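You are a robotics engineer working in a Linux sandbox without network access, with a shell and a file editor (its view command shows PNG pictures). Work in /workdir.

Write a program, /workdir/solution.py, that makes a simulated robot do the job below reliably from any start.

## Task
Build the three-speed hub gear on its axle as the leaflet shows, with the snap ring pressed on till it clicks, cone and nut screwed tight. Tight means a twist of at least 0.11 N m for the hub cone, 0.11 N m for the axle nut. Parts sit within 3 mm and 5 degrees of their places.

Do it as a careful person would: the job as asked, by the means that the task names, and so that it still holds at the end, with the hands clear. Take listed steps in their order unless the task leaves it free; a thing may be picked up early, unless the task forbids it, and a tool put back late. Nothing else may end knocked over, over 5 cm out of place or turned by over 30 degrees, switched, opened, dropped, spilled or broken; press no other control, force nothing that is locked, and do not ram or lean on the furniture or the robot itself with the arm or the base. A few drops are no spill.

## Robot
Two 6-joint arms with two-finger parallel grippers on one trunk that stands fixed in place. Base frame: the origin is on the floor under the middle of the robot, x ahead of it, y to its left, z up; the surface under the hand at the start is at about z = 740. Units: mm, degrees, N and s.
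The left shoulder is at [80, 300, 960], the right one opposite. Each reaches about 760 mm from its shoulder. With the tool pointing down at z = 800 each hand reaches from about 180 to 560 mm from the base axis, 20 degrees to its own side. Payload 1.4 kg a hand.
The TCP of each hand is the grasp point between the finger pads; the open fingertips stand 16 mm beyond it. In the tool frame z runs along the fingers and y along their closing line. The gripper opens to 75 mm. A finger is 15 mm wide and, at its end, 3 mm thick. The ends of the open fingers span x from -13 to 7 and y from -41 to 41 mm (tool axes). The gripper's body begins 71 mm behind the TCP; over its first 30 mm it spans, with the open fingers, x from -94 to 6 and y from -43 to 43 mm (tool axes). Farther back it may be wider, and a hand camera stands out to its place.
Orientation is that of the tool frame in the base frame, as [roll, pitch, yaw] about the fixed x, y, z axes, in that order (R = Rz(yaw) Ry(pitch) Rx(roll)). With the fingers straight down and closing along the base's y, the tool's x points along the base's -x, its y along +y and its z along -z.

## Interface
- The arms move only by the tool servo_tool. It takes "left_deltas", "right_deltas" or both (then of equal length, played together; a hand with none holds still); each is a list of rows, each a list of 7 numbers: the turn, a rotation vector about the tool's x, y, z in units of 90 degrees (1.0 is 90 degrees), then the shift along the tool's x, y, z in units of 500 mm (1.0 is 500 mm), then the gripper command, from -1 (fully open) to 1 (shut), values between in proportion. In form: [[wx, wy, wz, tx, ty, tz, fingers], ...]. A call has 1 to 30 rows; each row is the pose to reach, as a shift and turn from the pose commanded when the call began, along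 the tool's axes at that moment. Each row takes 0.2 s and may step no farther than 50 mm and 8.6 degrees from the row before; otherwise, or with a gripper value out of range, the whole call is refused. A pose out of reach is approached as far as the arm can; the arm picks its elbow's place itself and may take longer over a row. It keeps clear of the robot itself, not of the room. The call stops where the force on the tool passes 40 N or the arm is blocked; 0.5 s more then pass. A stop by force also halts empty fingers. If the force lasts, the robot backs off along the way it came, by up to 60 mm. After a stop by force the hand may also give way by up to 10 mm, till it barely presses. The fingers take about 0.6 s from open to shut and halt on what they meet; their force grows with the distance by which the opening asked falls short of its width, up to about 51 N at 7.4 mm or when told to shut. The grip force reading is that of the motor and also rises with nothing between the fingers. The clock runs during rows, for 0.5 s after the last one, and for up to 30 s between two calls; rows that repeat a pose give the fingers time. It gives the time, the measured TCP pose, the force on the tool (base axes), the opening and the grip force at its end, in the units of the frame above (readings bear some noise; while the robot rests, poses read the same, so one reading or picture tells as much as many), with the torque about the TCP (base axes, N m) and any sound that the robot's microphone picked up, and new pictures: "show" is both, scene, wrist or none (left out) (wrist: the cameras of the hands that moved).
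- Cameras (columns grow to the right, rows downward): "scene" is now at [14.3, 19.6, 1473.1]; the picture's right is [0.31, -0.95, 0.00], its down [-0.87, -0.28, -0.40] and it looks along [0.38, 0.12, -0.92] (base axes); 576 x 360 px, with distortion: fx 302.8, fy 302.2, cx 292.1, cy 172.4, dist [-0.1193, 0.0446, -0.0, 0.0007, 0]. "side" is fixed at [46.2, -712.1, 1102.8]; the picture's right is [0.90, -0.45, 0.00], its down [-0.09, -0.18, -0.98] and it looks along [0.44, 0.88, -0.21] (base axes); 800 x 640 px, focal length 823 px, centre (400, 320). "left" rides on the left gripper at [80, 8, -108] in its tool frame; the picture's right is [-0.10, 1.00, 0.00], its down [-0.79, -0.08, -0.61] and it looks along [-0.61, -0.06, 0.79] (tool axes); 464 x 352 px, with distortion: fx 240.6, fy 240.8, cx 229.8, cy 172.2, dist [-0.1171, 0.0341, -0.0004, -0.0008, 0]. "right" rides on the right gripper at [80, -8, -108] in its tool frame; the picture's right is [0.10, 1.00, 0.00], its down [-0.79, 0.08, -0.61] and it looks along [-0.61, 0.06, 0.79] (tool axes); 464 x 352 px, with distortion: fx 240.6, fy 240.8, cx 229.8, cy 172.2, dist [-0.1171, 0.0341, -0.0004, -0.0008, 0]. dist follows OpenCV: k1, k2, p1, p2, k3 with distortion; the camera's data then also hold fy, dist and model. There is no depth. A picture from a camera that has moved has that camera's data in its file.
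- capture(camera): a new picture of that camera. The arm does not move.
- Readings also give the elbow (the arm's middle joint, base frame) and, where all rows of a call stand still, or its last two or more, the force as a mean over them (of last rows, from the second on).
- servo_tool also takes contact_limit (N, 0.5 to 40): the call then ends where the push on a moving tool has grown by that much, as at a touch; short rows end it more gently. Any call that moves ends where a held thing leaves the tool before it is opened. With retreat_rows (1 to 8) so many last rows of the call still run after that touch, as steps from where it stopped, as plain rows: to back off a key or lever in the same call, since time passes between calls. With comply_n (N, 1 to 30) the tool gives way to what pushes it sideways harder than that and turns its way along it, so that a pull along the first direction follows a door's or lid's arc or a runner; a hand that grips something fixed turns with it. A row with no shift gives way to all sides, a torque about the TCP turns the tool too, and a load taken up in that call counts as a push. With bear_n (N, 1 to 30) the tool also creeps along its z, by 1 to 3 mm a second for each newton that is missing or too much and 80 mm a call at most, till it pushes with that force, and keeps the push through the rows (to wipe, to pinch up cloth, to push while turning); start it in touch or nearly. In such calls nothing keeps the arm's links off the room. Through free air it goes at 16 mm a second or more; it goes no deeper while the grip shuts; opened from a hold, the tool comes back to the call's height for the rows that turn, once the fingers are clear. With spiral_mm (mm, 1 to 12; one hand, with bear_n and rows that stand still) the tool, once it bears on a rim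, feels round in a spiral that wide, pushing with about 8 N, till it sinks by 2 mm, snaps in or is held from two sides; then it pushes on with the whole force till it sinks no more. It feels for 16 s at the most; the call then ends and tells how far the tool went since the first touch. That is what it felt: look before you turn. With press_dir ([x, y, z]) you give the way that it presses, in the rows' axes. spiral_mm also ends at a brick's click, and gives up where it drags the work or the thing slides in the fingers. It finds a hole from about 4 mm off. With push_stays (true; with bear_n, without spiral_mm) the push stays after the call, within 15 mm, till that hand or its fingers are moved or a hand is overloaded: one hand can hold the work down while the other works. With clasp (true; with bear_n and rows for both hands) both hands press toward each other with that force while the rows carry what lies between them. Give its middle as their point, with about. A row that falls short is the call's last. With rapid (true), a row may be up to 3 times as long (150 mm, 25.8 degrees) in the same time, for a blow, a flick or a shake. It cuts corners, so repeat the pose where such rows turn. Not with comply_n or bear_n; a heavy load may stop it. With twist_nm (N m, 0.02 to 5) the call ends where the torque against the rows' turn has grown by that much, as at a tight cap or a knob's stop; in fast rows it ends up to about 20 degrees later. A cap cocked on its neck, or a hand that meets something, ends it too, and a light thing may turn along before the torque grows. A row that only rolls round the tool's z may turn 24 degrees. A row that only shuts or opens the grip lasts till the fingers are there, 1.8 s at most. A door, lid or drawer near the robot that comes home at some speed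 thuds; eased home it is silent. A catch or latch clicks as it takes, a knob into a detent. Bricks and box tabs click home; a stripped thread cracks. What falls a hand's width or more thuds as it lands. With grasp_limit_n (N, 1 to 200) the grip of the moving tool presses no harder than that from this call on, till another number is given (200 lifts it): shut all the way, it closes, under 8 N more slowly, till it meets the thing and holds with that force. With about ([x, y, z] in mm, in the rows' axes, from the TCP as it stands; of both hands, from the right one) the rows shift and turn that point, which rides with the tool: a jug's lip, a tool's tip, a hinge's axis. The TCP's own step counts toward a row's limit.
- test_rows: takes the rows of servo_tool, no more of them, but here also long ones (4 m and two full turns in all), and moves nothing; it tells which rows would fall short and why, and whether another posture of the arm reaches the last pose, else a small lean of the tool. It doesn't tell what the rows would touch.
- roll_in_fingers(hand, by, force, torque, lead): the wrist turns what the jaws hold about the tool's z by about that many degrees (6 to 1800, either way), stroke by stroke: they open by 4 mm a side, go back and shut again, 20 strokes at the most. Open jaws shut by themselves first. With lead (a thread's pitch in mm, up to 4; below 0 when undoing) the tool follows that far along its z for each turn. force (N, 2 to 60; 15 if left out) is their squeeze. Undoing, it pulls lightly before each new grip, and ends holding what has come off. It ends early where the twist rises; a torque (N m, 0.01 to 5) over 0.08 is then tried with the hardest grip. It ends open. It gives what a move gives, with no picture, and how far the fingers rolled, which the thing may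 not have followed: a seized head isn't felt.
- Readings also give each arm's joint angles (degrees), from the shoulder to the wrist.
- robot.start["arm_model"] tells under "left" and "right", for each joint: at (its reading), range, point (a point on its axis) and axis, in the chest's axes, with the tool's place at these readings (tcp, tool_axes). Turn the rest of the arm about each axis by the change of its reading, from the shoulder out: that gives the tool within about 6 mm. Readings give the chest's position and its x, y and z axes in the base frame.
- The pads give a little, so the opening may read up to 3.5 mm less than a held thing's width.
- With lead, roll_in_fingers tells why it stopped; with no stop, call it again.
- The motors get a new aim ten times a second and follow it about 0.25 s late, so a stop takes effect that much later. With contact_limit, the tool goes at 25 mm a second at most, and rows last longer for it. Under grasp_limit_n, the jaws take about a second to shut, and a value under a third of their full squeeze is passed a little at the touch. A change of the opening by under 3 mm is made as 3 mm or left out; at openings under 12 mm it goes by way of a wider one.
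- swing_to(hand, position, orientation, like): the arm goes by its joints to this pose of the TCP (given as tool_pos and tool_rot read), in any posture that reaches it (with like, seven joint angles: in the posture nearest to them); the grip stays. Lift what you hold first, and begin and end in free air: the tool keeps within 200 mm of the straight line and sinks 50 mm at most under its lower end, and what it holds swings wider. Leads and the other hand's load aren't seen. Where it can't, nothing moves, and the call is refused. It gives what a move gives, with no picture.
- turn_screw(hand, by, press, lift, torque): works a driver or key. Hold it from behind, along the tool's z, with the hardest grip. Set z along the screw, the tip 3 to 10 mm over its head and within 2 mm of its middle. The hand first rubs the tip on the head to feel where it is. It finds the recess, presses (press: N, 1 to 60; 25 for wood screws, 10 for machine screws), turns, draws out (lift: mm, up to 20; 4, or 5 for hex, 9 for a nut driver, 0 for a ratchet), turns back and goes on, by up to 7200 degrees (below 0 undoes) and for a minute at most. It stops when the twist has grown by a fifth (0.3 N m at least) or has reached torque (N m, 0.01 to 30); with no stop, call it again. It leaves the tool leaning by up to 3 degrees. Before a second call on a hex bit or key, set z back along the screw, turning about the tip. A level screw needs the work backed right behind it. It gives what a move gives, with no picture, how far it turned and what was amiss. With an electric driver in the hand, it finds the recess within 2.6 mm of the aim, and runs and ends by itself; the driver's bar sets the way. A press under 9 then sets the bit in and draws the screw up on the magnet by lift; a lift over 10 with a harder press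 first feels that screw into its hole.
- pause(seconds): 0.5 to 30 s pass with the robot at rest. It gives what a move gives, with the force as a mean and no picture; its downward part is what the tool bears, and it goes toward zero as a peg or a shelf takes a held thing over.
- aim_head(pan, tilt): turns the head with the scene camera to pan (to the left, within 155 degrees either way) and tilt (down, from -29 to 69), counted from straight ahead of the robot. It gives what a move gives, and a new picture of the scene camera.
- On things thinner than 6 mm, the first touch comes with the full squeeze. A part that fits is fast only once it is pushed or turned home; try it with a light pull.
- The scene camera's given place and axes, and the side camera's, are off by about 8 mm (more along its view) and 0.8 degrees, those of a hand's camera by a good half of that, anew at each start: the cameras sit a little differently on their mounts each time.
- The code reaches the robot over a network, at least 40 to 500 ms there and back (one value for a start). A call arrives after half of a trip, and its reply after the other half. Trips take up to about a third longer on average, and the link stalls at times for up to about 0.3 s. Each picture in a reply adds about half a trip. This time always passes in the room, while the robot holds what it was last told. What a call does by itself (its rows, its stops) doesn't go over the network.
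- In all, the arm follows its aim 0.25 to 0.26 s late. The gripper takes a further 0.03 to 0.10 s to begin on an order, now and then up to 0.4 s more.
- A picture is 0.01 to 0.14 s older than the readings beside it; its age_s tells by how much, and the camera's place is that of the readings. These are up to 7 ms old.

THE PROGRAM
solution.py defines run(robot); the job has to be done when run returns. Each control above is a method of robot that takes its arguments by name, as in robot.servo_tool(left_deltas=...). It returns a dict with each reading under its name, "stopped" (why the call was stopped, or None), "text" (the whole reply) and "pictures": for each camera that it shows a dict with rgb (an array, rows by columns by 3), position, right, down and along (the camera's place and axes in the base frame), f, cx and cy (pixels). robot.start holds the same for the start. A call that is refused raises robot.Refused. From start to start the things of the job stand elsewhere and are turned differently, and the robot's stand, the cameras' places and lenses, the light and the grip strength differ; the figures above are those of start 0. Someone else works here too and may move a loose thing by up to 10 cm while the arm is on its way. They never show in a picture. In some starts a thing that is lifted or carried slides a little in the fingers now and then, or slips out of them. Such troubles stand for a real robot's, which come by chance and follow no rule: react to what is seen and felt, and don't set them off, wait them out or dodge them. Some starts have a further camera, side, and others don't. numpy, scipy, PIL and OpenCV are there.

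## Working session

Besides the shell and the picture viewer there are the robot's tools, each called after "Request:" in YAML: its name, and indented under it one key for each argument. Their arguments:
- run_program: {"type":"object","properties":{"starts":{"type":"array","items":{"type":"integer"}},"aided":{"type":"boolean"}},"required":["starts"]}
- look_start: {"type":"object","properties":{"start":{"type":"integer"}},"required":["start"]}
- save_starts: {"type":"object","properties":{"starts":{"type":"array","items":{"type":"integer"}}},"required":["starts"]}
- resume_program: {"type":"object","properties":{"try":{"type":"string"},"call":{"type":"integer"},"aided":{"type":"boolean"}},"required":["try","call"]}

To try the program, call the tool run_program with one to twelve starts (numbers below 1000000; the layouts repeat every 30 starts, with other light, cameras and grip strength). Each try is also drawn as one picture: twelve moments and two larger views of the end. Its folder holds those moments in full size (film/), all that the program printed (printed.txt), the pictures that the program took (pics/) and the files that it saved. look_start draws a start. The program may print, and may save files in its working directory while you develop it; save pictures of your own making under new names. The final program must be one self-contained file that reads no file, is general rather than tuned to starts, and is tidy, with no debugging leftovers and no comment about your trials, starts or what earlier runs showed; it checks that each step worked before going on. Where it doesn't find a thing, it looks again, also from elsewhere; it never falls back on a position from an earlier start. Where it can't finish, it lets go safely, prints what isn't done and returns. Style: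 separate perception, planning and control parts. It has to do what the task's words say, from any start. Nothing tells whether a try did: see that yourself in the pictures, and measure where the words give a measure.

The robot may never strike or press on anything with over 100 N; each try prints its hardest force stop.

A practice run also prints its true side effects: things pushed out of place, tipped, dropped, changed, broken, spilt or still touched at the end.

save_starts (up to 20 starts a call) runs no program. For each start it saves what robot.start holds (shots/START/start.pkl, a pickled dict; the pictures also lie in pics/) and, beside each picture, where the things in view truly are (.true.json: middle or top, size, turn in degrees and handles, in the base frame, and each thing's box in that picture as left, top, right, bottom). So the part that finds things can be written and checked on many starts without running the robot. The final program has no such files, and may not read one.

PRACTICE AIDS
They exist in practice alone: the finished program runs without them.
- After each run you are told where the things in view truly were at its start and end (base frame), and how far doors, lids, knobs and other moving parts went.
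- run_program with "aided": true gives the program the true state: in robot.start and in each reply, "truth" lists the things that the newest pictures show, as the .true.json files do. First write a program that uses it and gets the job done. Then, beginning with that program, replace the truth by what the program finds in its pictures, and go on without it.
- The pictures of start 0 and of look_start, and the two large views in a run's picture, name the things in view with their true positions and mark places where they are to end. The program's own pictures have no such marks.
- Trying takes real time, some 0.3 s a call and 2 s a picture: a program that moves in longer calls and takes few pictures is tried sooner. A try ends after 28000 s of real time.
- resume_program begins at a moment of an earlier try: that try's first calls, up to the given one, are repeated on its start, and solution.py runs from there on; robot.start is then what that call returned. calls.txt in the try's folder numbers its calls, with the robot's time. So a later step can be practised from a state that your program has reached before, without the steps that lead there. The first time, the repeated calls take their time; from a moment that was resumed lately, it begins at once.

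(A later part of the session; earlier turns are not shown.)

```bash
cd /workdir && cat src/40_vision.py src/42_colour.py src/47_finding.py
```

```text
# ---------------------------------------------------------------------------
# Perception: fitting models to pictures
# ---------------------------------------------------------------------------

class View:
    """A picture with its lens, the camera's pose and the robot's own parts that stand in it."""

    def __init__(self, picture, pose, blockers=()):
        self.picture, self.rgb = picture, picture["rgb"]
        self.focal = np.array([picture["f"], picture.get("fy", picture["f"])])
        self.centre = np.array([picture["cx"], picture["cy"]])
        self.distortion = np.array(picture.get("dist", [0] * 5), float)
        self.pose = pose
        self.blockers = list(blockers)
        self.slack = 1.0
        self.novelty = self.attention = None

    def image(self):
        """The picture with its noise smoothed and its shadows lifted."""
        return cv2.GaussianBlur(255 * (self.rgb.astype(np.float32) / 255) ** 0.8, (0, 0), 0.6)

    def slopes(self):
        return [cv2.Sobel(self.image, -1, dx, 1 - dx) / 8 * (1 if self.attention is None else self.attention[..., None]) for dx in (1, 0)]

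    def contrast(self):
        return contrast_to_bench(self.rgb)

    def clear(self):
        """The pixels that no part of the robot covers."""
        return ~silhouette(self, self.blockers, 3)

    def attend(self, earlier, bodies):
        """Heeds only the bodies and what has come into the picture since an earlier one from the same place."""
        kernel, now, before = np.ones((3, 3)), np.log(self.image + 25), np.log(earlier.image + 25)
        change = np.maximum(now - cv2.dilate(before, kernel), cv2.erode(before, kernel) - now).max(2)
        self.novelty = np.where(earlier.clear, cv2.morphologyEx(np.clip(change / 0.1 - 0.6, 0, 1), cv2.MORPH_CLOSE, kernel), 0.5)
        heeded = np.maximum(cv2.dilate(np.maximum(self.novelty, ~earlier.clear), np.ones((5, 5))), silhouette(self, bodies, 5))
        self.attention = cv2.blur(np.float32(np.maximum(heeded, 0.15)), (3, 3))

    def pixels(self, points):
        """Pixels of points given in the camera's frame."""
        depth = np.maximum(points[:, 2], 1)
        x, y = np.clip(points[:, 0] / depth, -3, 3), np.clip(points[:, 1] / depth, -3, 3)
        r2 = x * x + y * y
        k1, k2, p1, p2, k3 = self.distortion
        gain = 1 + r2 * (k1 + r2 * (k2 + r2 * k3))
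        return np.c_[x * gain + 2 * p1 * x * y + p2 * (r2 + 2 * x * x),
                     y * gain + p1 * (r2 + 2 * y * y) + 2 * p2 * x * y] * self.focal + self.centre

    def project(self, points):
        return self.pixels(apply(inv(self.pose), np.reshape(points, (-1, 3))))

    def on_level(self, pixels, z):
        """Where the rays through the pixels meet the level z."""
        lens = np.array([[self.focal[0], 0, self.centre[0]], [0, self.focal[1], self.centre[1]], [0, 0, 1]])
        flat = cv2.undistortPoints(np.reshape(pixels, (-1, 1, 2)).astype(float), lens, self.distortion)[:, 0]
        rays = np.c_[flat, np.ones(len(flat))] @ self.pose[:3, :3].T
        return self.pose[:3, 3] + rays * ((z - self.pose[2, 3]) / np.minimum(rays[:, 2:], -1e-3))

    def inside(self, pixels, border=3):
        return ((pixels > border) & (pixels < np.array(self.rgb.shape[1::-1]) - 1 - border)).all(-1)

    def sees(self, points, others, owner=None):
        """Which of the points neither the other bodies nor the hands hide."""
        free = np.ones(len(points), bool)
        for shape, pose in (*others, *(blocker for blocker in self.blockers if blocker[0] is not owner)):
            into = inv(pose)
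            free[free] = ~shape.hides(apply(into, points[free]), apply(into, self.pose[:3, 3]), 0.4)
        return free

    def edges(self, shape, pose, others=()):
        """The shape's visible edge samples: points, pixels, image normals and weights."""
        to_camera = inv(self.pose) @ pose
        eye = inv(to_camera)[:3, 3]
        points, tangents = shape.edges(eye)
        seen = apply(to_camera, points)
        pixels = self.pixels(seen)
        keep = self.inside(pixels) & (seen[:, 2] > 20) & ~shape.hides(points, eye, -0.2)
        keep[keep] = self.sees(apply(pose, points[keep]), others, shape)
        points, pixels = points[keep], pixels[keep]
        along = self.pixels(apply(to_camera, points + 0.5 * tangents[keep])) - pixels
        length = np.linalg.norm(along, axis=1) + 1e-9
        normals = np.c_[-along[:, 1], along[:, 0]] / length[:, None]
        return points, pixels, normals, np.minimum(1, length * shape.spacing)

    def seek(self, pixels, normals, reach):
        """Offset along each normal to the likeliest edge in the picture, and how distinct it is (0 to 1)."""
        steps = np.arange(-reach - 1.5, reach + 1.51, 0.5)
        lines = pixels[:, None] + steps[None, :, None] * normals[:, None]
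        across = np.c_[normals[:, 1], -normals[:, 0]][:, None]
        profile = sum(sample(self.image, lines + side * across) for side in (-0.8, 0, 0.8)) / 3
        slope = cv2.blur(np.linalg.norm(profile[:, 2:] - profile[:, :-2], axis=2), (3, 1))
        if self.attention is not None:
            slope *= sample(self.attention, lines[:, 1:-1])
        left, middle, right, steps = slope[:, :-2], slope[:, 1:-1], slope[:, 2:], steps[2:-2]
        merit = np.sqrt(middle) * ((middle >= left) & (middle > right)) * np.exp(-(steps / reach) ** 2)
        best = np.arange(len(pixels)), merit.argmax(1)
        bend = np.minimum(left[best] - 2 * middle[best] + right[best], -1e-6)
        offsets = steps[best[1]] + np.clip(0.25 * (left[best] - right[best]) / bend, -0.5, 0.5)
        return offsets, np.clip((middle[best] - 3) / 8, 0, 1) * (merit[best] > 0)

    def gradients(self, pose, points, normals):
        """How far edge samples move along their normals when the shape shifts and turns in its own frame."""
        to_camera = inv(self.pose) @ pose
        seen = apply(to_camera, points)
        pixels = self.pixels(seen)
        shift = np.array([((self.pixels(seen + 0.05 * axis) - pixels) * normals).sum(1) / 0.05
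                          for axis in to_camera[:3, :3].T]).T
        return np.c_[shift, np.radians(np.cross(points, shift))]


def sample(image, pixels):
    pixels = pixels.astype(np.float32)
    return cv2.remap(image, pixels[..., 0], pixels[..., 1], cv2.INTER_LINEAR, borderMode=cv2.BORDER_REPLICATE)


Fit = collections.namedtuple("Fit", "pose score samples information")
EDGE_NOISE = 0.8


def spread(shift, turn, pose=None, about=(0, 0, 0)):
    """Covariance of a pose in its own frame, from deviations along and about the base frame's axes."""
    R = np.eye(3) if pose is None else pose[:3, :3].T
    mix = np.zeros((6, 6))
    mix[:3, :3] = mix[3:, 3:] = R
    mix[:3, 3:] = np.radians(np.cross(about, R.T).T)
    return mix @ np.diag(np.r_[np.ones(3) * shift, np.ones(3) * turn] ** 2) @ mix.T


def solve_edges(rows, prior, state, reach):
    """The step that best closes the offsets of edge samples, its information, and how well each sample then agrees."""
    offsets, weights, distinct, J = rows[:, 0], rows[:, 1], rows[:, 2], rows[:, 3:]
    step = np.zeros(J.shape[1])
    for scale in reach / np.array([1, 1.7, 2.4, 3]):
        w = weights * distinct / (1 + ((J @ step - offsets) / scale) ** 2) ** 2 / EDGE_NOISE ** 2
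        information = J.T @ (J * w[:, None])
        step = np.linalg.solve(information + prior, J.T @ (w * offsets) - prior @ state)
    return step, information, distinct * np.exp(-((J @ step - offsets) / 0.9) ** 2)


def fit(shape, pose, covariance, views, others=(), reaches=(4, 3, 2, 2)):
    """Moves a shape from a first guess till its edges lie on those in the pictures."""
    x = np.zeros(6 + 2 * len(views))
    prior = block_diag(np.linalg.inv(covariance), *[np.eye(2) / view.slack ** 2 for view in views])
    for reach in reaches:
        at, rows = pose @ twist(x), []
        for view, shift in zip(views, np.arange(len(x))[6:].reshape(-1, 2)):
            points, pixels, normals, weights = view.edges(shape, at, others)
            if len(points):
                offsets, distinct = view.seek(pixels + x[shift], normals, reach)
                J = np.zeros((len(points), len(x)))
                J[:, :6], J[:, shift] = view.gradients(at, points, normals), normals
                rows.append(np.c_[offsets, weights, distinct, J])
        if sum(map(len, rows)) < 6:
            return Fit(pose, 0.0, 0.0, np.zeros((6, 6)))
        rows = np.concatenate(rows)
        step, information, agree = solve_edges(rows, prior, x, reach)
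        x += step
    return Fit(pose @ twist(x), float(agree @ rows[:, 1] / rows[:, 1].sum()), float(rows[:, 1].sum()), information[:6, :6])


class Freedom:
    """An unknown small motion, with its covariance in a given frame."""

    def __init__(self, pose, covariance):
        self.pose, self.covariance, self.x = pose, covariance, np.zeros(6)

    @property
    def motion(self):
        return self.pose @ twist(self.x) @ inv(self.pose)

    def effect(self, pose):
        """How a pose that rides along moves, in its own frame, with this motion."""
        T = inv(pose) @ self.pose
        R = T[:3, :3]
        return np.block([[R, np.radians(np.cross(T[:3, 3], R.T).T)], [np.zeros((3, 3)), R]])


class Rider:
    """A shape whose pose depends on unknown motions."""

    def __init__(self, shape, pose, *freedoms, screens=True):
        self.shape, self.start, self.freedoms, self.screens = shape, pose, freedoms, screens
        self.score = self.samples = 0.0

    @property
    def pose(self):
        return functools.reduce(np.matmul, [freedom.motion for freedom in self.freedoms] + [self.start])


def adjust(views, errors, riders, reaches=(5, 4, 3, 2, 2)):
    """Fits the errors of the hands (by body) and the riders' freedoms together to the hands' views."""
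    freedoms = list(dict.fromkeys([*errors.values(), *(one for rider in riders for one in rider.freedoms)]))
    prior = block_diag(*[np.linalg.inv(freedom.covariance) for freedom in freedoms])
    for reach in reaches:
        rows, owners = [], []
        for view, (i, rider) in itertools.product([view.update(errors) for view in views], enumerate(riders)):
            others = [(other.shape, other.pose) for other in riders if other is not rider and other.screens]
            points, pixels, normals, weights = view.edges(rider.shape, rider.pose, others)
            if len(points):
                offsets, distinct = view.seek(pixels, normals, reach)
                effects = [((one in rider.freedoms) - (one is errors[view.own.body])) * one.effect(rider.pose) for one in freedoms]
                rows.append(np.c_[offsets, weights, distinct, view.gradients(rider.pose, points, normals) @ np.hstack(effects)])
                owners += [i] * len(points)
        if not rows:
            return
        rows = np.concatenate(rows)
        step, _, agree = solve_edges(rows, prior, np.concatenate([freedom.x for freedom in freedoms]), reach)
        for freedom, change in zip(freedoms, step.reshape(-1, 6)):
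            freedom.x = freedom.x + change
    for i, rider in enumerate(riders):
        weights = rows[:, 1] * np.equal(owners, i)
        rider.samples, rider.score = weights.sum(), agree @ weights / (weights.sum() + 1e-6)
    for view in views:
        view.update(errors)


def merits(view, shape, pose, shifts, others=(), full=None):
    """How well the shape's edges lie on the picture's, for each shift in pixels; fewer edges than full count for less."""
    _, pixels, normals, weights = view.edges(shape, pose, others)
    if len(pixels) < 6:
        return np.zeros(len(shifts))
    few, total = slice(None, None, 1 + len(pixels) // 200), weights.sum()
    pixels, normals, weights = pixels[few], normals[few], weights[few]
    right, down = (sample(slope, pixels + shifts[:, None]) for slope in view.slopes)
    across = np.linalg.norm(right * normals[:, :1] + down * normals[:, 1:], axis=2)
    along = np.linalg.norm(right * normals[:, 1:] - down * normals[:, :1], axis=2)
    merit = ((across - along) / (across + along + 6)) @ weights / weights.sum()
    return merit if full is None else (merit - 0.12) * min(1, total / full)


def match(view, shape, pose, span, others=(), step=1.5):
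    """The shift in the picture, of span pixels at most, that best lays the shape's edges on the picture's."""
    steps = np.arange(-math.ceil(span / step), math.ceil(span / step) + 1) * step
    shifts = np.stack(np.meshgrid(steps, steps), -1).reshape(-1, 2)
    merit = merits(view, shape, pose, shifts, others)
    return shifts[merit.argmax()] * merit.any(), float(merit.max())


def seek_resting(shape, poses, views, doubt, others):
    """The one of the poses that, slid along its level by doubt at most, best suits the views."""
    spans = [doubt * view.focal[0] / norm(poses[0][:3, 3] - view.pose[:3, 3]) for view in views]
    matches = [[match(view, shape, pose, span, others) for view, span in zip(views, spans)] for pose in poses]
    best = np.argmax([sum(merit for _, merit in one) for one in matches])
    places = [slid(view, poses[best], shift) for view, (shift, _) in zip(views, matches[best])]
    return np.average(places, 0, [merit ** 4 + 1e-9 for _, merit in matches[best]])


def by_marks(kind, pose, views, others=(), span=180):
    """The pose turned about its axis, by span at most, so that its marks lie on the dark places seen there."""
    radius, height, width, phase = kind.marks
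    outward, upward = np.c_[ngon(1, 360, phase), np.zeros(360)], np.tile(UP, (360, 1))
    normals, across = (upward, outward) if height == kind.height else (outward, 2 * upward)
    points = apply(pose, np.concatenate([radius * outward + height * UP + offset * across for offset in (-1, 0, 1)]))
    normals, inner = np.tile(normals @ pose[:3, :3].T, (3, 1)), np.abs(wrap(np.arange(360))) < width / 2
    around = ~inner & (np.abs(wrap(np.arange(360))) < width / 2 + 12)
    contrast, weight = np.zeros(360), np.zeros(360)
    for view in views:
        pixels, facing = view.project(points), normals @ unit(view.pose[:3, 3] - points.mean(0)) > 0.22
        seen = (facing & view.inside(pixels) & view.sees(points + 0.5 * normals, others)).reshape(3, 360).all(0)
        light = np.log(sample(view.image, pixels[None])[0].sum(1) + 30).reshape(3, 360).mean(0)
        (inside, share), (outside, rest) = ([circular(values, window) for values in (light * seen, seen)] for window in (inner, around))
        trust = (share > 0.8) * (rest > 0.45) / norm(pose[:3, 3] - view.pose[:3, 3])
        contrast += trust * (outside / (rest + 1e-6) - inside / (share + 1e-6))
        weight += trust
    period = round(kind.period)
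    merit = contrast.reshape(-1, period).sum(0) / (weight.reshape(-1, period).sum(0) + 1e-3)
    turns = wrap(np.arange(period), period)
    best = np.argmax(np.where(np.abs(turns) <= span, merit, -9))
    near = np.abs(wrap(turns - turns[best], period)) < 8
    top = np.maximum(merit - 0.7 * merit[best], 0) * near
    if merit[best] <= 0:
        return pose, 0.0
    return pose @ upright((0, 0, 0), turns[best] + wrap(turns - turns[best], period) @ top / top.sum()), float(merit[best])


def circular(values, window):
    """The mean of values round a circle under a window, for each turn of the window."""
    return np.fft.irfft(np.fft.rfft(values) * np.fft.rfft(window / window.sum()))


def slid(view, pose, shift):
    """The pose moved along its level so that it appears shifted by so many pixels."""
    return frame(view.on_level(view.project(pose[:3, 3]) + shift, pose[2, 3])[0], pose[:3, :3])


def tints(rgb):
    """Log ratios of red and of blue to green, and the log of green."""
    logs = np.log(cv2.GaussianBlur(rgb.astype(np.float32), (0, 0), 0.8) + 8)
    return np.dstack([logs[..., 0] - logs[..., 1], logs[..., 2] - logs[..., 1], logs[..., 1]])


def contrast_to_bench(rgb):
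    """The tints of a picture less those of the green bench round about."""
    tint = tints(rgb)
    green = (tint[..., :2].max(2) < -0.02) & (tint[..., :2].sum(2) < -0.17) & (tint[..., 2] > 4.3)
    if green.sum() < 500:
        return tint - np.float32([-0.2, -0.17, 4.95])
    usual = np.median(tint[green], axis=0)
    plain = (np.abs(tint - usual) < (0.09, 0.09, 0.6)).all(2).astype(np.float32)[..., None]
    small = cv2.resize(np.dstack([tint * plain, plain]), None, fx=0.125, fy=0.125, interpolation=cv2.INTER_AREA)
    small = cv2.GaussianBlur(small, (0, 0), 2.5) + np.r_[usual, 1].astype(np.float32) * 0.002
    return tint - cv2.resize(small[..., :3] / small[..., 3:], rgb.shape[1::-1])


def stands_out(contrast):
    """How surely (0 to 1) each pixel shows something other than the bench."""
    hue = np.hypot(contrast[..., 0], contrast[..., 1])
    return np.clip(np.maximum(hue / 0.26, np.abs(contrast[..., 2] + 0.1) / 0.8), 0, 1)


def silhouette(view, things, grow=0):
    """Mask of the pixels that the shapes cover."""
    mask = np.zeros(view.rgb.shape[:2], np.uint8)
    for shape, pose in things:
        for corners in shape.hulls:
            seen = apply(inv(view.pose) @ pose, corners)
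            seen = seen[(seen[:, 2] > 5) & (np.abs(seen[:, :2]).max(1) < 2.5 * seen[:, 2])]
            if len(seen) > 2:
                cv2.fillConvexPoly(mask, cv2.convexHull((view.pixels(seen) * 16).round().astype(np.int32)), 1, shift=4)
    return cv2.dilate(mask, np.ones((2 * grow + 1,) * 2, np.uint8)) > 0


def blobs(mask, least):
    """The pixels of each patch of a mask."""
    count, labels, stats, _ = cv2.connectedComponentsWithStats(mask.astype(np.uint8))
    for label in range(1, count):
        left, top, width, height, area = stats[label]
        if area >= least:
            yield np.argwhere(labels[top:top + height, left:left + width] == label)[:, ::-1] + (left, top)


# ---------------------------------------------------------------------------
# Perception: finding things on the bench
# ---------------------------------------------------------------------------

def enclosing(points):
    """Middle, length, width and heading of the least rectangle round points on the bench."""
    middle, (length, width), yaw = cv2.minAreaRect(points[:, :2].astype(np.float32))
    return (np.r_[middle, TABLE], length, width, yaw) if length > width else (np.r_[middle, TABLE], width, length, yaw + 90)


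def sight(view, shape, pose, doubt, others=()):
    """Fits a large shape to one view whose camera may be off by doubt millimetres at the shape."""
    distance = norm(pose[:3, 3] - view.pose[:3, 3])
    if doubt > 2:
        pose = slid(view, pose, match(view, shape, pose, doubt * view.focal[0] / distance, others)[0])
    view.slack = 0.01
    reaches = (6, 5, 4, 3, 2, 2) if doubt > 2 else (3, 2, 2)
    return fit(shape, pose, spread(doubt, doubt / 4), [view], others, reaches)


def is_steel_blue(contrast):
    return (contrast[..., 1] > 0.13) & (contrast[..., 1] > contrast[..., 0] + 0.03) & (contrast[..., 2] < -0.15)


def is_wood(contrast):
    return (contrast[..., 0] > 0.25) & (contrast[..., 1] < 0.05)


def find_fixture(views):
    """The view and the fit that show best the fixture on which most views agree."""
    found = []
    for view in views:
        for pixels in blobs(is_steel_blue(view.contrast) & view.clear, 300):
            middle, length, width, yaw = enclosing(view.on_level(pixels[::5], TABLE + 7))
            if 70 < length < 145 and 45 < width < 115:
                guesses = [upright(middle, yaw + turn) for turn in range(0, 180, 10)]
                guess = max(guesses, key=lambda pose: match(view, FIXTURE, pose, 12, step=3)[1])
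                found.append((view, sight(view, FIXTURE, guess, 12)))
    merits = np.array([max(0, one.score - 0.6) * one.samples for _, one in found])
    if not merits.any():
        raise Setback("the axle was not found")
    places = np.array([one.pose[:2, 3] for _, one in found])
    agreed = (np.linalg.norm(places[:, None] - places, axis=2) < 60) @ merits
    return found[np.argmax(merits * (agreed > 0.6 * agreed.max()))]


class Grid:
    """Cells that cover the bench within the arms' reach."""

    STEP = 4.0
    CELLS = np.stack(np.meshgrid(np.arange(60, 860, STEP), np.arange(-760, 760, STEP), indexing="ij"), -1)

    @classmethod
    def votes(cls, views, masks, z):
        """For each cell at the level z, how many views have it in their mask, and how many see it at all."""
        coarse = cv2.resize(cls.CELLS, None, fx=0.2, fy=0.2, interpolation=cv2.INTER_AREA)
        points = np.c_[coarse.reshape(-1, 2), np.full(coarse.size // 2, z)]
        counts = np.zeros((*cls.CELLS.shape[:2], 2))
        for view, mask in zip(views, masks):
            seen = apply(inv(view.pose), points)
            pixels = np.where(seen[:, 2:] > 0.45 * np.linalg.norm(seen, axis=1)[:, None], view.pixels(seen), -1e4)
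            pixels = cv2.resize(pixels.reshape(coarse.shape), cls.CELLS.shape[1::-1])
            both = np.dstack([mask & view.clear, view.clear]).astype(np.float32)
            counts += sample(both, pixels) * view.inside(pixels)[..., None]
        return counts[..., 0], counts[..., 1]

    @classmethod
    def points(cls, pixels):
        return cls.CELLS[pixels[:, 1], pixels[:, 0]]


def find_tray(views, shape):
    """The pose of the wooden tray that holds this job's flat parts."""
    wood, seen = Grid.votes(views, [is_wood(view.contrast) for view in views], TABLE + 10)
    best, pose = 0.0, None
    for cells in blobs(cv2.morphologyEx(np.uint8(wood > 0.5 * seen + 0.3), cv2.MORPH_OPEN, np.ones((5, 5))), 1200):
        middle, length, width, yaw = enclosing(Grid.points(cells))
        if length < 330 and width < 260:
            near = sorted(views, key=lambda view: -len(view.edges(TRAY, upright(middle, yaw + 90))[0]))[:4]
            for guess in upright(middle, yaw + 90), upright(middle, yaw - 90):
                for one in (sight(view, shape, guess, 15) for view in near):
                    if one.score * one.samples > best and one.score > 0.3:
                        best, pose = one.score * one.samples, upright((*one.pose[:2, 3], TABLE), yaw_of(one.pose))
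    if pose is None:
        raise Setback("the tray was not found")
    return pose


def calibrate_on(calibration, views, landmark, shape, doubts, least):
    """Adds the sightings of a landmark to the calibration, view by view."""
    left = list(views)
    for doubt in doubts:
        for view in list(left):
            place = calibration.places[landmark]
            if len(view.update().edges(shape, place)[0]) > 120:
                found = sight(view, shape, place, doubt)
                if found.score > least and found.samples > 100:
                    calibration.add(view, landmark, found)
                    calibration.solve(2, settled=doubt < 10)
                    left.remove(view)
    for view in views:
        view.update()


def calibrate(bodies, views):
    """Finds the fixture and the tray, and with them the arms' errors."""
    calibration, tray = Calibration(bodies), loaded_tray()
    first, found = find_fixture(views)
    calibration.add(first, FIXTURE, found)
    calibration.solve(settled=False)
    calibrate_on(calibration, [view for view in views if view is not first], FIXTURE, FIXTURE, (40, 25), 0.62)
    calibration.places[TRAY] = find_tray([view.update() for view in views], tray)
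    calibrate_on(calibration, views, TRAY, tray, (12,), 0.45)
    for landmark, shape, least in (FIXTURE, FIXTURE, 0.6), (TRAY, tray, 0.45):
        calibration.sightings = [one for one in calibration.sightings if one.landmark is not landmark]
        calibrate_on(calibration, views, landmark, shape, (5,), least)
    return calibration
```

```bash
cd /workdir && cat src/45_calibration.py src/48_survey.py dev/devkit.py dev/x1.py dev/sn.py dev/dv.py dev/ed.py
```

```text
# ---------------------------------------------------------------------------
# Perception: where the hands and their cameras truly are
# ---------------------------------------------------------------------------

BACKLASH = np.array([0.11, 0.05, 0.04, 0.06, 0.08, 0.07])
Posture = collections.namedtuple("Posture", "joints play")
Posture.__doc__ = "Joint readings, and where (-1 to 1) each motor stands within its backlash."
Stance = collections.namedtuple("Stance", "body posture opening")
Sighting = collections.namedtuple("Sighting", "body posture landmark seen weight")


class HandView(View):
    """A picture by a hand's camera, with the stances of that hand and of the other."""

    def __init__(self, picture, own, other):
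        super().__init__(picture, np.eye(4))
        self.own, self.other = own, other
        self.update()

    def update(self, errors=None):
        """Places the camera and the hands by the newest calibration, and by the errors found beyond it."""
        hands = self.own, self.other
        tools = [(errors[hand.body].motion if errors else np.eye(4)) @ hand.body.tool(hand.posture) for hand in hands]
        self.pose = tools[0] @ self.own.body.mount
        self.blockers = [(hand_shape(round(hand.opening), hand is self.other), tool) for hand, tool in zip(hands, tools)]
        return self


class Body:
    """One arm as it truly is: joint offsets, sag, backlash, and the camera's seat on the hand."""

    EXPECTED = np.array([[0] * 6, [0, 0.1, 0.1, 0.4, 0.4, 0.4], -BACKLASH, [0] * 6], float).ravel()
    DEVIATION = np.array([[1.5, 1.5, 2, 3, 3, 3], [0.01, 0.1, 0.1, 0.4, 0.4, 0.4], [0.04] * 6,
                          [2, 2, 2, 0.5, 0.5, 0.5]]).ravel()

    def __init__(self, chain, mount):
        self.chain = chain
        self.mount = mount
        self.errors = self.EXPECTED.copy()

    def _terms(self, posture):
        return np.array([np.ones(6), self.chain.gravity(posture.joints), posture.play])

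    def _bend(self, posture):
        return (self._terms(posture) * self.errors[:18].reshape(3, 6)).sum(0)

    def tool_at(self, joints):
        return self.tool(Posture(joints, np.zeros(6)))

    def tool(self, posture):
        return self.chain.tool(posture.joints + self._bend(posture)) @ twist(self.errors[18:])

    def camera(self, posture):
        return self.tool(posture) @ self.mount

    def joints(self, tool):
        """The joint readings at which the tool truly has this pose, with each joint amid its backlash."""
        true = self.chain.joints(tool @ inv(twist(self.errors[18:])))
        return true - self._bend(Posture(true - self.errors[:6], np.zeros(6)))

    def sensitivity(self, posture, pose):
        """How a pose that rides with the hand moves, in its own frame, with each error."""
        frames = self.chain.frames(posture.joints + self._bend(posture))
        axes = np.r_[self.chain.axes(frames), frames[6, :3, :3].T]
        pivots = frames[[0, 1, 2, 3, 4, 5, 6, 6, 6], :3, 3]
        R = pose[:3, :3]
        turns = np.c_[np.radians(np.cross(axes, pose[:3, 3] - pivots)) @ R, axes @ R].T
        shifts = np.c_[axes[6:] @ R, np.zeros((3, 3))].T
        return np.hstack([turns[:, :6] * term for term in self._terms(posture)] + [shifts, turns[:, 6:]])

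    def find_mount(self, pictures, opening):
        """Fits the camera's seat on the hand to the fingers in its pictures."""
        fingers = finger_outline(opening)
        views = [View(picture, self.mount) for picture in pictures]
        for view in views:
            view.slack = 0.05
        fits = []
        for depth in range(-18, 19, 6):
            guess = frame(self.mount[:3, 2] * depth)
            shift = np.median([match(view, fingers, guess, 33, step=2)[0] for view in views], axis=0)
            guess = shifted(guess, self.mount[:3, :2] @ shift * (norm(self.mount[:3, 3]) + depth) / views[0].focal[0])
            fits.append(fit(fingers, guess, spread(5, 0.5, about=self.mount[:3, 3]), views, reaches=(8, 6, 4, 3, 2, 2)))
        found = max(fits, key=lambda found: found.score)
        self.mount = inv(found.pose) @ self.mount
        return found.score


class Calibration:
    """Adjusts the arms' errors and the places of landmarks on the table to all sightings."""

    UNMODELLED = np.diag([0.4] * 3 + [0.1] * 3) ** 2

    def __init__(self, bodies):
        self.bodies = bodies
        self.places = {}
        self.sightings = []

    def add(self, view, landmark, found):
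        """Takes in a fit of a landmark to one view."""
        self.places.setdefault(landmark, upright((*found.pose[:2, 3], TABLE), yaw_of(found.pose)))
        noise = np.linalg.inv(found.information / 3 + 1e-4 * np.eye(6)) + self.UNMODELLED
        weight = np.linalg.cholesky(np.linalg.inv(noise)).T
        self.sightings.append(Sighting(*view.own[:2], landmark, inv(view.pose) @ found.pose, weight))

    def solve(self, rounds=3, settled=True):
        size, names = len(Body.EXPECTED), list(self.places)
        first = size * len(self.bodies)
        prior = np.r_[np.tile(Body.DEVIATION, len(self.bodies)), np.full(3 * len(names), 100.0)] ** -2
        for _ in range(rounds):
            state = np.concatenate([body.errors - Body.EXPECTED for body in self.bodies] + [np.zeros(3 * len(names))])
            normal, pull = np.diag(prior), -prior * state
            for body, posture, landmark, seen, weight in self.sightings:
                pose, J = body.camera(posture) @ seen, np.zeros((6, len(prior)))
                J[:, size * self.bodies.index(body) + np.arange(size)] = body.sensitivity(posture, pose)
                J[[0, 1, 5], first + 3 * names.index(landmark) + np.arange(3)] = -1
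                misfit, J = weight @ untwist(inv(self.places[landmark]) @ pose), weight @ J
                trust = 1 / (1 + (norm(misfit) / 5) ** 2) if settled else min(1, 3 / max(norm(misfit), 1e-6))
                normal += trust * J.T @ J
                pull -= trust * J.T @ misfit
            step = np.linalg.solve(normal, pull)
            for body, change in zip(self.bodies, step[:first].reshape(-1, size)):
                body.errors += change
            for name, (x, y, yaw) in zip(names, step[first:].reshape(-1, 3)):
                self.places[name] = self.places[name] @ upright((x, y, 0), yaw)


class Part:
    def __init__(self, kind, pose):
        self.kind, self.pose = kind, pose
        self.carrier = None

    @property
    def middle(self):
        return apply(self.pose, UP * self.kind.height / 2)

    @property
    def body(self):
        return self.kind.shape, self.pose

    @property
    def carriers(self):
        return [] if self.carrier is None else [self.carrier, *self.carrier.carriers]

    @property
    def lying(self):
        return bool(tilt_of(self.pose) > 45)


def laid(kind, spot, azimuth):
    """The pose of a part that lies on a spot with its top toward the azimuth."""
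    return upright(spot, azimuth + 90) @ frame(UP * LYING[kind], rot((90, 0, 0))) @ frame(-UP * kind.height / 2)


def settled(kind, pose):
    """The pose in which a part comes to rest that is let go on the bench."""
    spot = np.r_[apply(pose, UP * kind.height / 2)[:2], TABLE]
    return upright(spot, yaw_of(pose)) if tilt_of(pose) < 45 else laid(kind, spot, heading(pose[:3, 2]))


def resting_poses(kind, spot):
    """The ways in which a part may rest on a spot."""
    poses = [upright(spot, yaw) for yaw in np.arange(0, kind.period if kind.period and not kind.marks else 1, 22.5)]
    return poses + [laid(kind, spot, azimuth) for azimuth in np.arange(0, 180, 22.5) if kind in LYING]


def colour_match(colour, contrast):
    """How well (0 to 1) the mean tints of a patch suit a colour."""
    red, blue, light = contrast
    margins = {BRASS: [-0.22 - blue], BLUE: [blue - red - 0.2],
               DARK: [-0.3 - light, 0.24 - blue + red, blue + 0.2], SILVER: [light + 0.45, 0.24 - blue + red, blue + 0.15]}
    return float(np.clip(0.65 + 4 * min(margins[colour]), 0.1, 1))


class Backdrop:
    """A view in which the bench, the bare tray and the fixture's plate count as background."""

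    def __init__(self, view, fixture, tray, known):
        self.view = view
        self.foreign = np.clip(2.2 * stands_out(view.contrast) - 0.8, 0, 1)
        self.free = view.clear & ~silhouette(view, [*known, (FIXTURE_FITTINGS, fixture), (TRAY_FITTINGS, tray)], 3)
        for base, scale in ((TRAY, tray), (0.25, 0.5, 9)), ((FIXTURE_PLATE, fixture), (0.3, 0.3, 1.2)):
            cover = silhouette(view, [base], 1) & self.free
            if cover.sum() > 100:
                usual = np.median(view.contrast[cover], axis=0)
                unlike = np.clip(2 * np.linalg.norm((view.contrast - usual) / scale, axis=2) - 1, 0, 1)
                self.foreign = np.where(cover, np.minimum(unlike, self.foreign), self.foreign)
                self.free &= ~cover | (cv2.erode(np.uint8(cover), np.ones((5, 5))) > 0) | (view.contrast[..., 2] < -0.8)

    def shows(self, point):
        pixel = self.view.project(point)[0]
        return (self.view.inside(pixel, 8) and sample(np.uint8(self.free) * 255, pixel + ngon(4, 6)[None]).mean() > 110
                and not PEDESTAL.hides(point[None], self.view.pose[:3, 3], 5)[0])

    def likeness(self, kind, pose):
        """How well (0 to 1) a part explains the patch that it covers."""
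        left, top = np.maximum(self.view.project(pose[:3, 3])[0].astype(int) - 110, 0)
        window = np.s_[top:top + 220, left:left + 220]
        inside = np.float32(silhouette(self.view, [(kind.shape, pose)])[window])
        near = (cv2.dilate(inside, np.ones((7, 7))) > 0) & self.free[window]
        if (inside * near).sum() < max(4, 0.5 * inside.sum()):
            return 0.0
        seen, expected = self.foreign[window][near], cv2.GaussianBlur(inside, (0, 0), 0.7)[near]
        missing = np.maximum(expected - seen, 0).sum() * (0.25 if kind.colour == SILVER else 1)
        shared = np.minimum(seen, expected)
        overlap = shared.sum() / (seen.sum() + missing + 1e-6)
        tint = shared ** 3 @ self.view.contrast[window][near] / ((shared ** 3).sum() + 1e-6)
        return overlap ** 2 * colour_match(kind.colour, tint)

    def patches(self):
        """The small foreign patches: their middle pixels, their widths as angles, and their tints."""
        for pixels in blobs((self.foreign > 0.6) & self.free, 7):
            ground = self.view.on_level(pixels, TABLE)
            ahead = ground.mean(0) - self.view.pose[:3, 3]
            depth, width = np.ptp(ground @ rot(UP * heading(ahead)), axis=0)[:2]
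            if width < 90 and depth < 150 and norm(ahead) < 640:
                yield pixels.mean(0), width / norm(ahead), self.view.contrast[pixels[:, 1], pixels[:, 0]].mean(0)


def support(spot, fixture, tray):
    """The height of what a part on the spot would stand on."""
    for shape, pose, height in (TRAY, tray, 16), (TRAY, tray, 10), (FIXTURE_PLATE, fixture, 7.25):
        point = np.r_[apply(inv(pose), spot)[:2], height - 0.5]
        if shape.hides(point[None], point + 100 * UP + 1e-3, 0)[0]:
            return TABLE + height
    return TABLE


def spots(kind, patches, fixture, tray):
    """Where patches of a kind's size and colour lie on the bench."""
    seeds = []
    for view, (pixel, angle, tint) in patches:
        level = support(view.on_level(pixel, TABLE + 9 + kind.shows_at)[0], fixture, tray)
        spot = view.on_level(pixel, level + kind.shows_at)[0]
        distance = norm(spot - view.pose[:3, 3])
        if -5 - 0.3 * kind.radius < angle * distance / 2 - kind.radius < 6 and colour_match(kind.colour, tint) > 0.25:
            seeds.append([*spot[:2], level, 1 / distance])
    seeds = np.reshape(seeds, (-1, 4))
    while len(seeds):
        close = np.linalg.norm(seeds[:, None, :2] - seeds[:, :2], axis=2) < 9 + 0.4 * kind.radius
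        members = close[np.argmax(close @ seeds[:, 3])]
        yield np.median(seeds[members, :3], axis=0)
        seeds = seeds[~members]


def identify(kind, spot, backdrops):
    """How well a part of the kind, resting near the spot, suits the nearest views, and that part."""
    backdrops = sorted(backdrops, key=lambda one: norm(one.view.pose[:3, 3] - spot))
    near = list(itertools.islice((one for one in backdrops if one.shows(spot + kind.shows_at * UP)), 4))
    if not near:
        return 0.0, None
    poses = resting_poses(kind, spot)
    spans = [(6 + 0.2 * kind.radius) * one.view.focal[0] / norm(one.view.pose[:3, 3] - spot) for one in near]
    shifts = [[match(one.view, kind.shape, pose, span, step=1) for one, span in zip(near, spans)] for pose in poses]
    best = np.argmax([sum(merit for _, merit in one) for one in shifts])
    scores, places = [], []
    for one, (shift, _) in zip(near, shifts[best]):
        one.view.slack, start = 0.01, slid(one.view, poses[best], shift)
        found = fit(kind.shape, start, spread((2, 2, 0.1), (0.1, 0.1, 8), start), [one.view], reaches=(2, 2))
        scores.append(one.likeness(kind, found.pose) * found.score)
        places.append(found.pose[:3, 3])
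    pose = frame(np.average(places, 0, np.square(scores) + 1e-9), poses[best][:3, :3])
    return sum(sorted(scores)[-3:]) / (min(3, len(scores)) + 0.3), Part(kind, pose)


def within_reach(point):
    return min(norm(point[:2] - (60, side)) for side in (300, -300)) < 720 and abs(point[1]) < 680


def find_parts(views, wanted, fixture, tray, known):
    """The likeliest parts of the wanted kinds, each with its score."""
    backdrops = [Backdrop(view, fixture, tray, known) for view in views]
    patches = [(one.view, patch) for one in backdrops for patch in one.patches()]
    guesses = [identify(kind, spot, backdrops) for kind in wanted
               for spot in spots(kind, patches, fixture, tray) if within_reach(spot)]
    chosen = []
    for score, part in sorted(guesses, key=lambda guess: -guess[0]):
        if (score > 0.08 and sum(other.kind is part.kind for _, other in chosen) < wanted[part.kind] and
                all(norm((part.middle - other.middle)[:2]) > 0.7 * (part.kind.radius + other.kind.radius) for _, other in chosen)):
            chosen.append((score, part))
    return chosen, guesses


def find_clutter(views, known):
    """Points on the outside of whatever else stands on the bench, and the cells that lie well within the bare bench."""
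    foreign = [(stands_out(view.contrast) > 0.5) & ~silhouette(view, known, 5) for view in views]
    votes, seen = Grid.votes(views, foreign, TABLE)
    bench = cv2.morphologyEx(np.uint8(seen - votes > 0.7 * seen + 0.4), cv2.MORPH_OPEN, np.ones((7, 7)))
    standing = cv2.fillConvexPoly(np.zeros_like(bench), cv2.convexHull(cv2.findNonZero(bench)), 1)
    standing = cv2.erode(standing, np.ones((7, 7)), borderValue=0) & np.uint8(votes > 0.9)
    points = []
    for z in np.arange(TABLE + 4, TABLE + 260, 10):
        votes, seen = Grid.votes(views, foreign, z) if z < TABLE + 160 else (votes, seen)
        above = cv2.morphologyEx(standing & np.uint8(seen - votes < 0.6 + 0.1 * seen), cv2.MORPH_OPEN, np.ones((2, 2)))
        outside = (standing > cv2.erode(above, np.ones((3, 3)))) & (z > TABLE + 4)
        points.append(np.c_[Grid.CELLS[outside], np.full(outside.sum(), z)])
        standing = above
    return np.concatenate(points), Grid.CELLS[::7, ::7][cv2.erode(bench, np.ones((21, 21)))[::7, ::7] > 0]


class Bench:
    """What is known of the things on the bench."""

    def __init__(self, calibration):
        self.calibration = calibration
        self.fixture, self.tray = calibration.places[FIXTURE], calibration.places[TRAY]
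        self.on_tray = [Part(kind, self.tray @ pose) for kind, pose in ON_TRAY]
        self.loose, self.built = [], [Part(AXLE, self.fixture)]
        self.clutter, self.bare = np.zeros((0, 3)), np.zeros((0, 2))

    @property
    def axle(self):
        return self.fixture[:3, 3]

    def bodies(self, without=()):
        return [(TRAY, self.tray)] + [part.body for part in self.on_tray + self.loose + self.built if part not in without]

    def riders(self, carrier):
        """The parts that turn with a part on the axle."""
        return [part for part in self.built if carrier in part.carriers]

    def move(self, part, pose):
        motion = pose @ inv(part.pose)
        for one in part, *self.riders(part):
            one.pose = motion @ one.pose

    def sites(self, step):
        """The places of a step that are still empty."""
        sites = [Site(step, carrier, offset) for carrier in self.built if carrier.kind is step.carrier for offset in step.offsets]
        return [site for site in sites if all(norm((part.pose - site.seat())[:2, 3]) > 8 for part in self.built if part.kind is step.kind)]

    def take_stock(self, views):
        """Finds the loose parts that are not yet built in, and the clutter."""
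        wanted = collections.Counter(LOOSE) - collections.Counter(part.kind for part in self.built)
        known = [part.body for part in self.on_tray + self.built[1:]]
        self.loose = [part for _, part in find_parts(views, wanted, self.fixture, self.tray, known)[0]]
        self.clutter, self.bare = find_clutter(views, self.bodies())


import pickle,sys,os,time,copyreg,traceback
np.set_printoptions(precision=2,suppress=True,linewidth=200)
NAMED={k:v for k,v in globals().items() if isinstance(v,(Kind,Shape))}
NAMED.update({k+'.shape':v.shape for k,v in list(NAMED.items()) if isinstance(v,Kind)})
NAME_OF={id(v):k for k,v in NAMED.items()}
class Dev: calls=0;robot=None;hands=None;shots=[];n=0;t0=time.time()
class Counted:
    def __init__(s,r):s.r=r;s.start=r.start;s.Refused=r.Refused
    def __getattr__(s,k):
        def f(**kw):
            try:o=getattr(s.r,k)(**kw)
            except s.Refused as e:print('  REFUSED',k,e,file=LOGF);raise
            Dev.calls+=1
            for key in o:
                if ' hand' in key or key=='stopped' and o[key]:print('  SHORT',Dev.calls,key,o[key],file=LOGF)
            for key in o:
                if any(w in key for w in('sound','heard','microphone')):print('  SOUND',Dev.calls,key,o[key],file=LOGF)
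            return o
        return f
class P(pickle.Pickler):
    def persistent_id(s,o):
        if isinstance(o,Counted):return 'robot'
        if isinstance(o,type) and globals().get(o.__name__) is o:return 'class '+o.__name__
        return NAME_OF.get(id(o))
    def reducer_override(s,o):
        if isinstance(o,View):return(object.__new__,(type(o),),{k:v for k,v in o.__dict__.items() if k not in('image','slopes','contrast','clear')})
        if isinstance(o,Shape):return(object.__new__,(type(o),),{k:v for k,v in o.__dict__.items() if k not in('cloud','hulls')})
        return NotImplemented
class U(pickle.Unpickler):
    def persistent_load(s,k):return Dev.robot if k=='robot' else globals()[k[6:]] if k.startswith('class ') else NAMED[k]
def dump(o,f):
    with open(f,'wb') as h:P(h,4).dump(o)
def undump(f):return U(open(f,'rb')).load()
def checkpoint(name,extra=None):
    Dev.hands.extra=extra;Dev.hands.n=Dev.n
    dump((Dev.calls,Dev.hands),f'cp_{name}.pkl');print('checkpoint',name,'call',Dev.calls,'t',round(time.time()-Dev.t0),file=LOGF,flush=True)
LOGF=sys.stdout
def note(tag,*a):
    if a and isinstance(a[0],Part):
        part,views,score=a[:3];pose=a[3] if len(a)>3 and a[3] is not None else part.pose;b=Dev.hands.bench;Dev.n+=1
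        dump((tag,part.kind,pose,views,[x for x in b.bodies([part])]),f'n{Dev.n:03d}.pkl')
        rel=untwist(pose)-np.r_[b.axle,0,0,0]
        print(f'[{Dev.n} c{Dev.calls}]',tag,part.kind.name,round(score,2),rel[:3].round(1),'tilt',(pose[:2,2]*57.3).round(1),'yaw',round(yaw_of(pose),1),*a[4:],file=LOGF,flush=True)
    else:print(f'   c{Dev.calls}',tag,*[round(x,1) if isinstance(x,float) else x.round(1) if isinstance(x,np.ndarray) else x for x in a],file=LOGF,flush=True)
def _follow(s,path,*a,_f=Arm.follow,**k):
    _f(s,path,*a,**k)
    with open('moves.txt','a') as f:print(Dev.calls,s.sign,int(s.load is not None),len(path),*np.r_[s.aim,s.trim,s.lead,s.posture.joints,s.play].round(3),file=f)
Arm.follow=_follow
def _measure(s,*a,_f=Gauge.measure):
    if Dev.robot:dump((s,a),f'g{Dev.n+1:03d}.pkl')
    return _f(s,*a)
Gauge.measure=_measure
def begin(robot,resume=None):
    global LOGF
    LOGF=open('log.txt','w');Dev.robot=Counted(robot)
    if resume:
        Dev.calls,Dev.hands=undump(resume);Dev.n=getattr(Dev.hands,'n',0)
    else:Dev.hands=Hands(Dev.robot)
    return Dev.hands
def run(robot):
    h=begin(robot,'/workdir/runs/037_start0/cp_moved840.pkl');b=h.bench
    try:
        for step in LEAFLET[7:10]:
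            for k in range(9):
                if b.sites(step):h.mount(step)
    except Exception:
        traceback.print_exc(file=LOGF,limit=-3)
    LOGF.flush()
# show notes: sn.py rundir n n n ... [s=scale] [w=size] [c=cols] [raw]
from dv import *
o=dict(s='3',w='400',c='4');A=[a for a in sys.argv[2:] if a.isdigit()];o.update(a.split('=') for a in sys.argv[2:] if '=' in a)
ims=[];d=sys.argv[1] if '/' in sys.argv[1] else '../runs/'+sys.argv[1]
for n in map(int,A):
    tag,kind,pose,views,bodies=undump(f'{d}/n{n:03d}.pkl');c=apply(pose,UP*kind.height/2)
    for v in views[-2:] if 'last' not in sys.argv else views[-1:]:
        near=[b for b in bodies if norm((b[1][:3,3]-c)[:2])<45]
        m=draw(v,[] if 'raw' in sys.argv else [(kind.shape,pose)]+near,float(o['s']),c,(int(o['w']),)*2);
        if 'nov' in sys.argv and getattr(v,'novelty',None) is not None:
            ims.append(m);v.rgb=np.uint8(np.dstack([v.novelty]*3)*200);m=draw(v,[(kind.shape,pose)],float(o['s']),c,(int(o['w']),)*2)
        cv2.putText(m,str(n),(3,14),0,.5,(255,255,0));ims.append(m)
mont(ims,int(o['c']),'../pics/a.png')
from lib import *
import pickle,glob,sys,json
from mont import mont
from scipy.spatial import cKDTree
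np.set_printoptions(precision=2,suppress=True,linewidth=200)
def campose(p):
    u,_,v=np.linalg.svd(np.array([p['right'],p['down'],p['along']],float).T);return frame(p['position'],u@v)
def toolpose(r,s): return frame(r[s+'_tool_pos'],Rotation.from_euler('xyz',r[s+'_tool_rot'],degrees=True).as_matrix())
def draw(view,items,scale=3,about=None,size=(300,300),flip=True,gamma=.75):
    m=cv2.resize((255*(view.rgb/255.)**gamma).astype(np.uint8),None,fx=scale,fy=scale,interpolation=cv2.INTER_CUBIC)
    C=[(255,0,0),(255,0,255),(0,0,255),(0,160,255)]
    for i,(s,T) in enumerate(items):
        uv=view.edges(s,T,[o for j,o in enumerate(items) if j!=i])[1]
        for u in uv:cv2.circle(m,tuple((((u+.5)*scale-.5)*16).astype(int)),10,C[i%4],-1,cv2.LINE_AA,4)
    if about is not None:m=cv2.getRectSubPix(m,size,tuple(np.clip(view.project(about)[0],0,[463,351])*scale))
    return m[::-1,::-1].copy() if flip else m
class Frozen:
    def __init__(s):s.c=[];s.i=None
    def __enter__(s):
        s.old=Shape._samples
        def f(sh,L,m):
            if s.i is None:s.c.append(s.old(sh,L,m));return s.c[-1]
            s.i+=1;return s.c[s.i-1]
        Shape._samples=f;return s
    def __exit__(s,*a):Shape._samples=s.old
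def dimfit(build,D,obs,cov,fixed=(),iters=5,reach=2,dsig=1.5,quiet=False):
    """obs: list of [views,pose]"""
    D=dict(D);keys=[k for k in D if k not in fixed];obs=[list(o) for o in obs];ns=lambda d:type('d',(),d)
    for it in range(iters):
        with Frozen() as F:
            sh=build(ns(D));alt=[]
            for k in keys:F.i=0;alt.append(build(ns({**D,k:D[k]+.02})))
        A=np.eye(len(keys))/dsig**2;b=np.zeros(len(keys));rs=[];sc=[]
        for o in obs:
            for v in o[0]:v.slack=.01
            f=fit(sh,o[1],cov,o[0],(),(reach+1,reach));T=o[1]=f.pose;sc.append(f.score);R=[]
            for v in o[0]:
                P,uv,n,w=v.edges(sh,T)
                if len(P)==0:continue
                off,g=v.seek(uv,n,reach);eye=(inv(T)@v.pose)[:3,3];allp=sh.edges(eye)[0]
                idx=cKDTree(allp).query(P)[1]
                K=np.array([((v.project(apply(T,a.edges(eye)[0][idx]))-uv)*n).sum(1)/.02 for a in alt]).T
                R.append(np.c_[-off,w*g/(1+(off/(reach/2.5))**2)**2,v.gradients(T,P,n),K])
            if not R:continue
            R=np.concatenate(R);r,w,J,K=R[:,0],R[:,1],R[:,2:8],R[:,8:]
            Hi=np.linalg.inv(J.T@(J*w[:,None])+np.linalg.inv(cov));B=K.T@(J*w[:,None])
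            A+=K.T@(K*w[:,None])-B@Hi@B.T;b+=K.T@(w*r)-B@Hi@(J.T@(w*r));rs.append(np.sqrt((w*r*r).sum()/(w.sum()+1e-9)))
        for k,x in zip(keys,-np.linalg.solve(A,b)):D[k]+=x
    if not quiet:print('rms',np.mean(rs).round(2),'score',np.mean(sc).round(2),'dict('+','.join(f'{k}={v:.2f}' for k,v in D.items())+')')
    return D,obs,build(ns(D))
def offline(f):
    st,L=pickle.load(open(f,'rb'));B={}
    for s in('left','right'):
        B[s]=Body(Chain(st['arm_model'][s],np.array(st['chest position'])),inv(toolpose(st,s))@campose(st['pictures'][s]));m=B[s].mount
        sc=B[s].find_mount([l[4] for l in L if l[1]==s and l[0]=='sweep'][:12:2],75);B[s].mscore=sc
    def mk():
        V=[]
        for tag,s,po,r,pic in L:
            o='left' if s=='right' else 'right'
            v=HandView(pic,Stance(B[s],Posture(*po),r[s+'_opening']),Stance(B[o],Posture(B[o].chain.joints(toolpose(r,o)),np.zeros(6)),r[o+'_opening']));v.tag=tag;V.append(v)
        return V
    return st,B,mk
def truth(n):
    T={}
    for f in glob.glob(f'/workdir/shots/{n}/pics/*.true.json'):
        for t in json.load(open(f))['things']:T[t['name'],tuple(t['centre'])]=t
    return list(T.values())
import os
def _p(f):return '/workdir/'+(f if '/' in f else 'src/'+f)
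def sub(f,a,b):
    f=_p(f);s=open(f).read()
    if s.count(a)!=1:print('FAILED',f,a[:70],s.count(a));return
    open(f,'w').write(s.replace(a,b))
def span(f,a,b,new):
    f=_p(f);s=open(f).read()
    if s.count(a)!=1 or (b and b not in s[s.index(a)+1:]):print('FAILED',f,a[:70],s.count(a));return
    i=s.index(a);j=s.index(b,i+1) if b else len(s);open(f,'w').write(s[:i]+new+s[j:])
def add(f,t):open(_p(f),'a').write(t)
```

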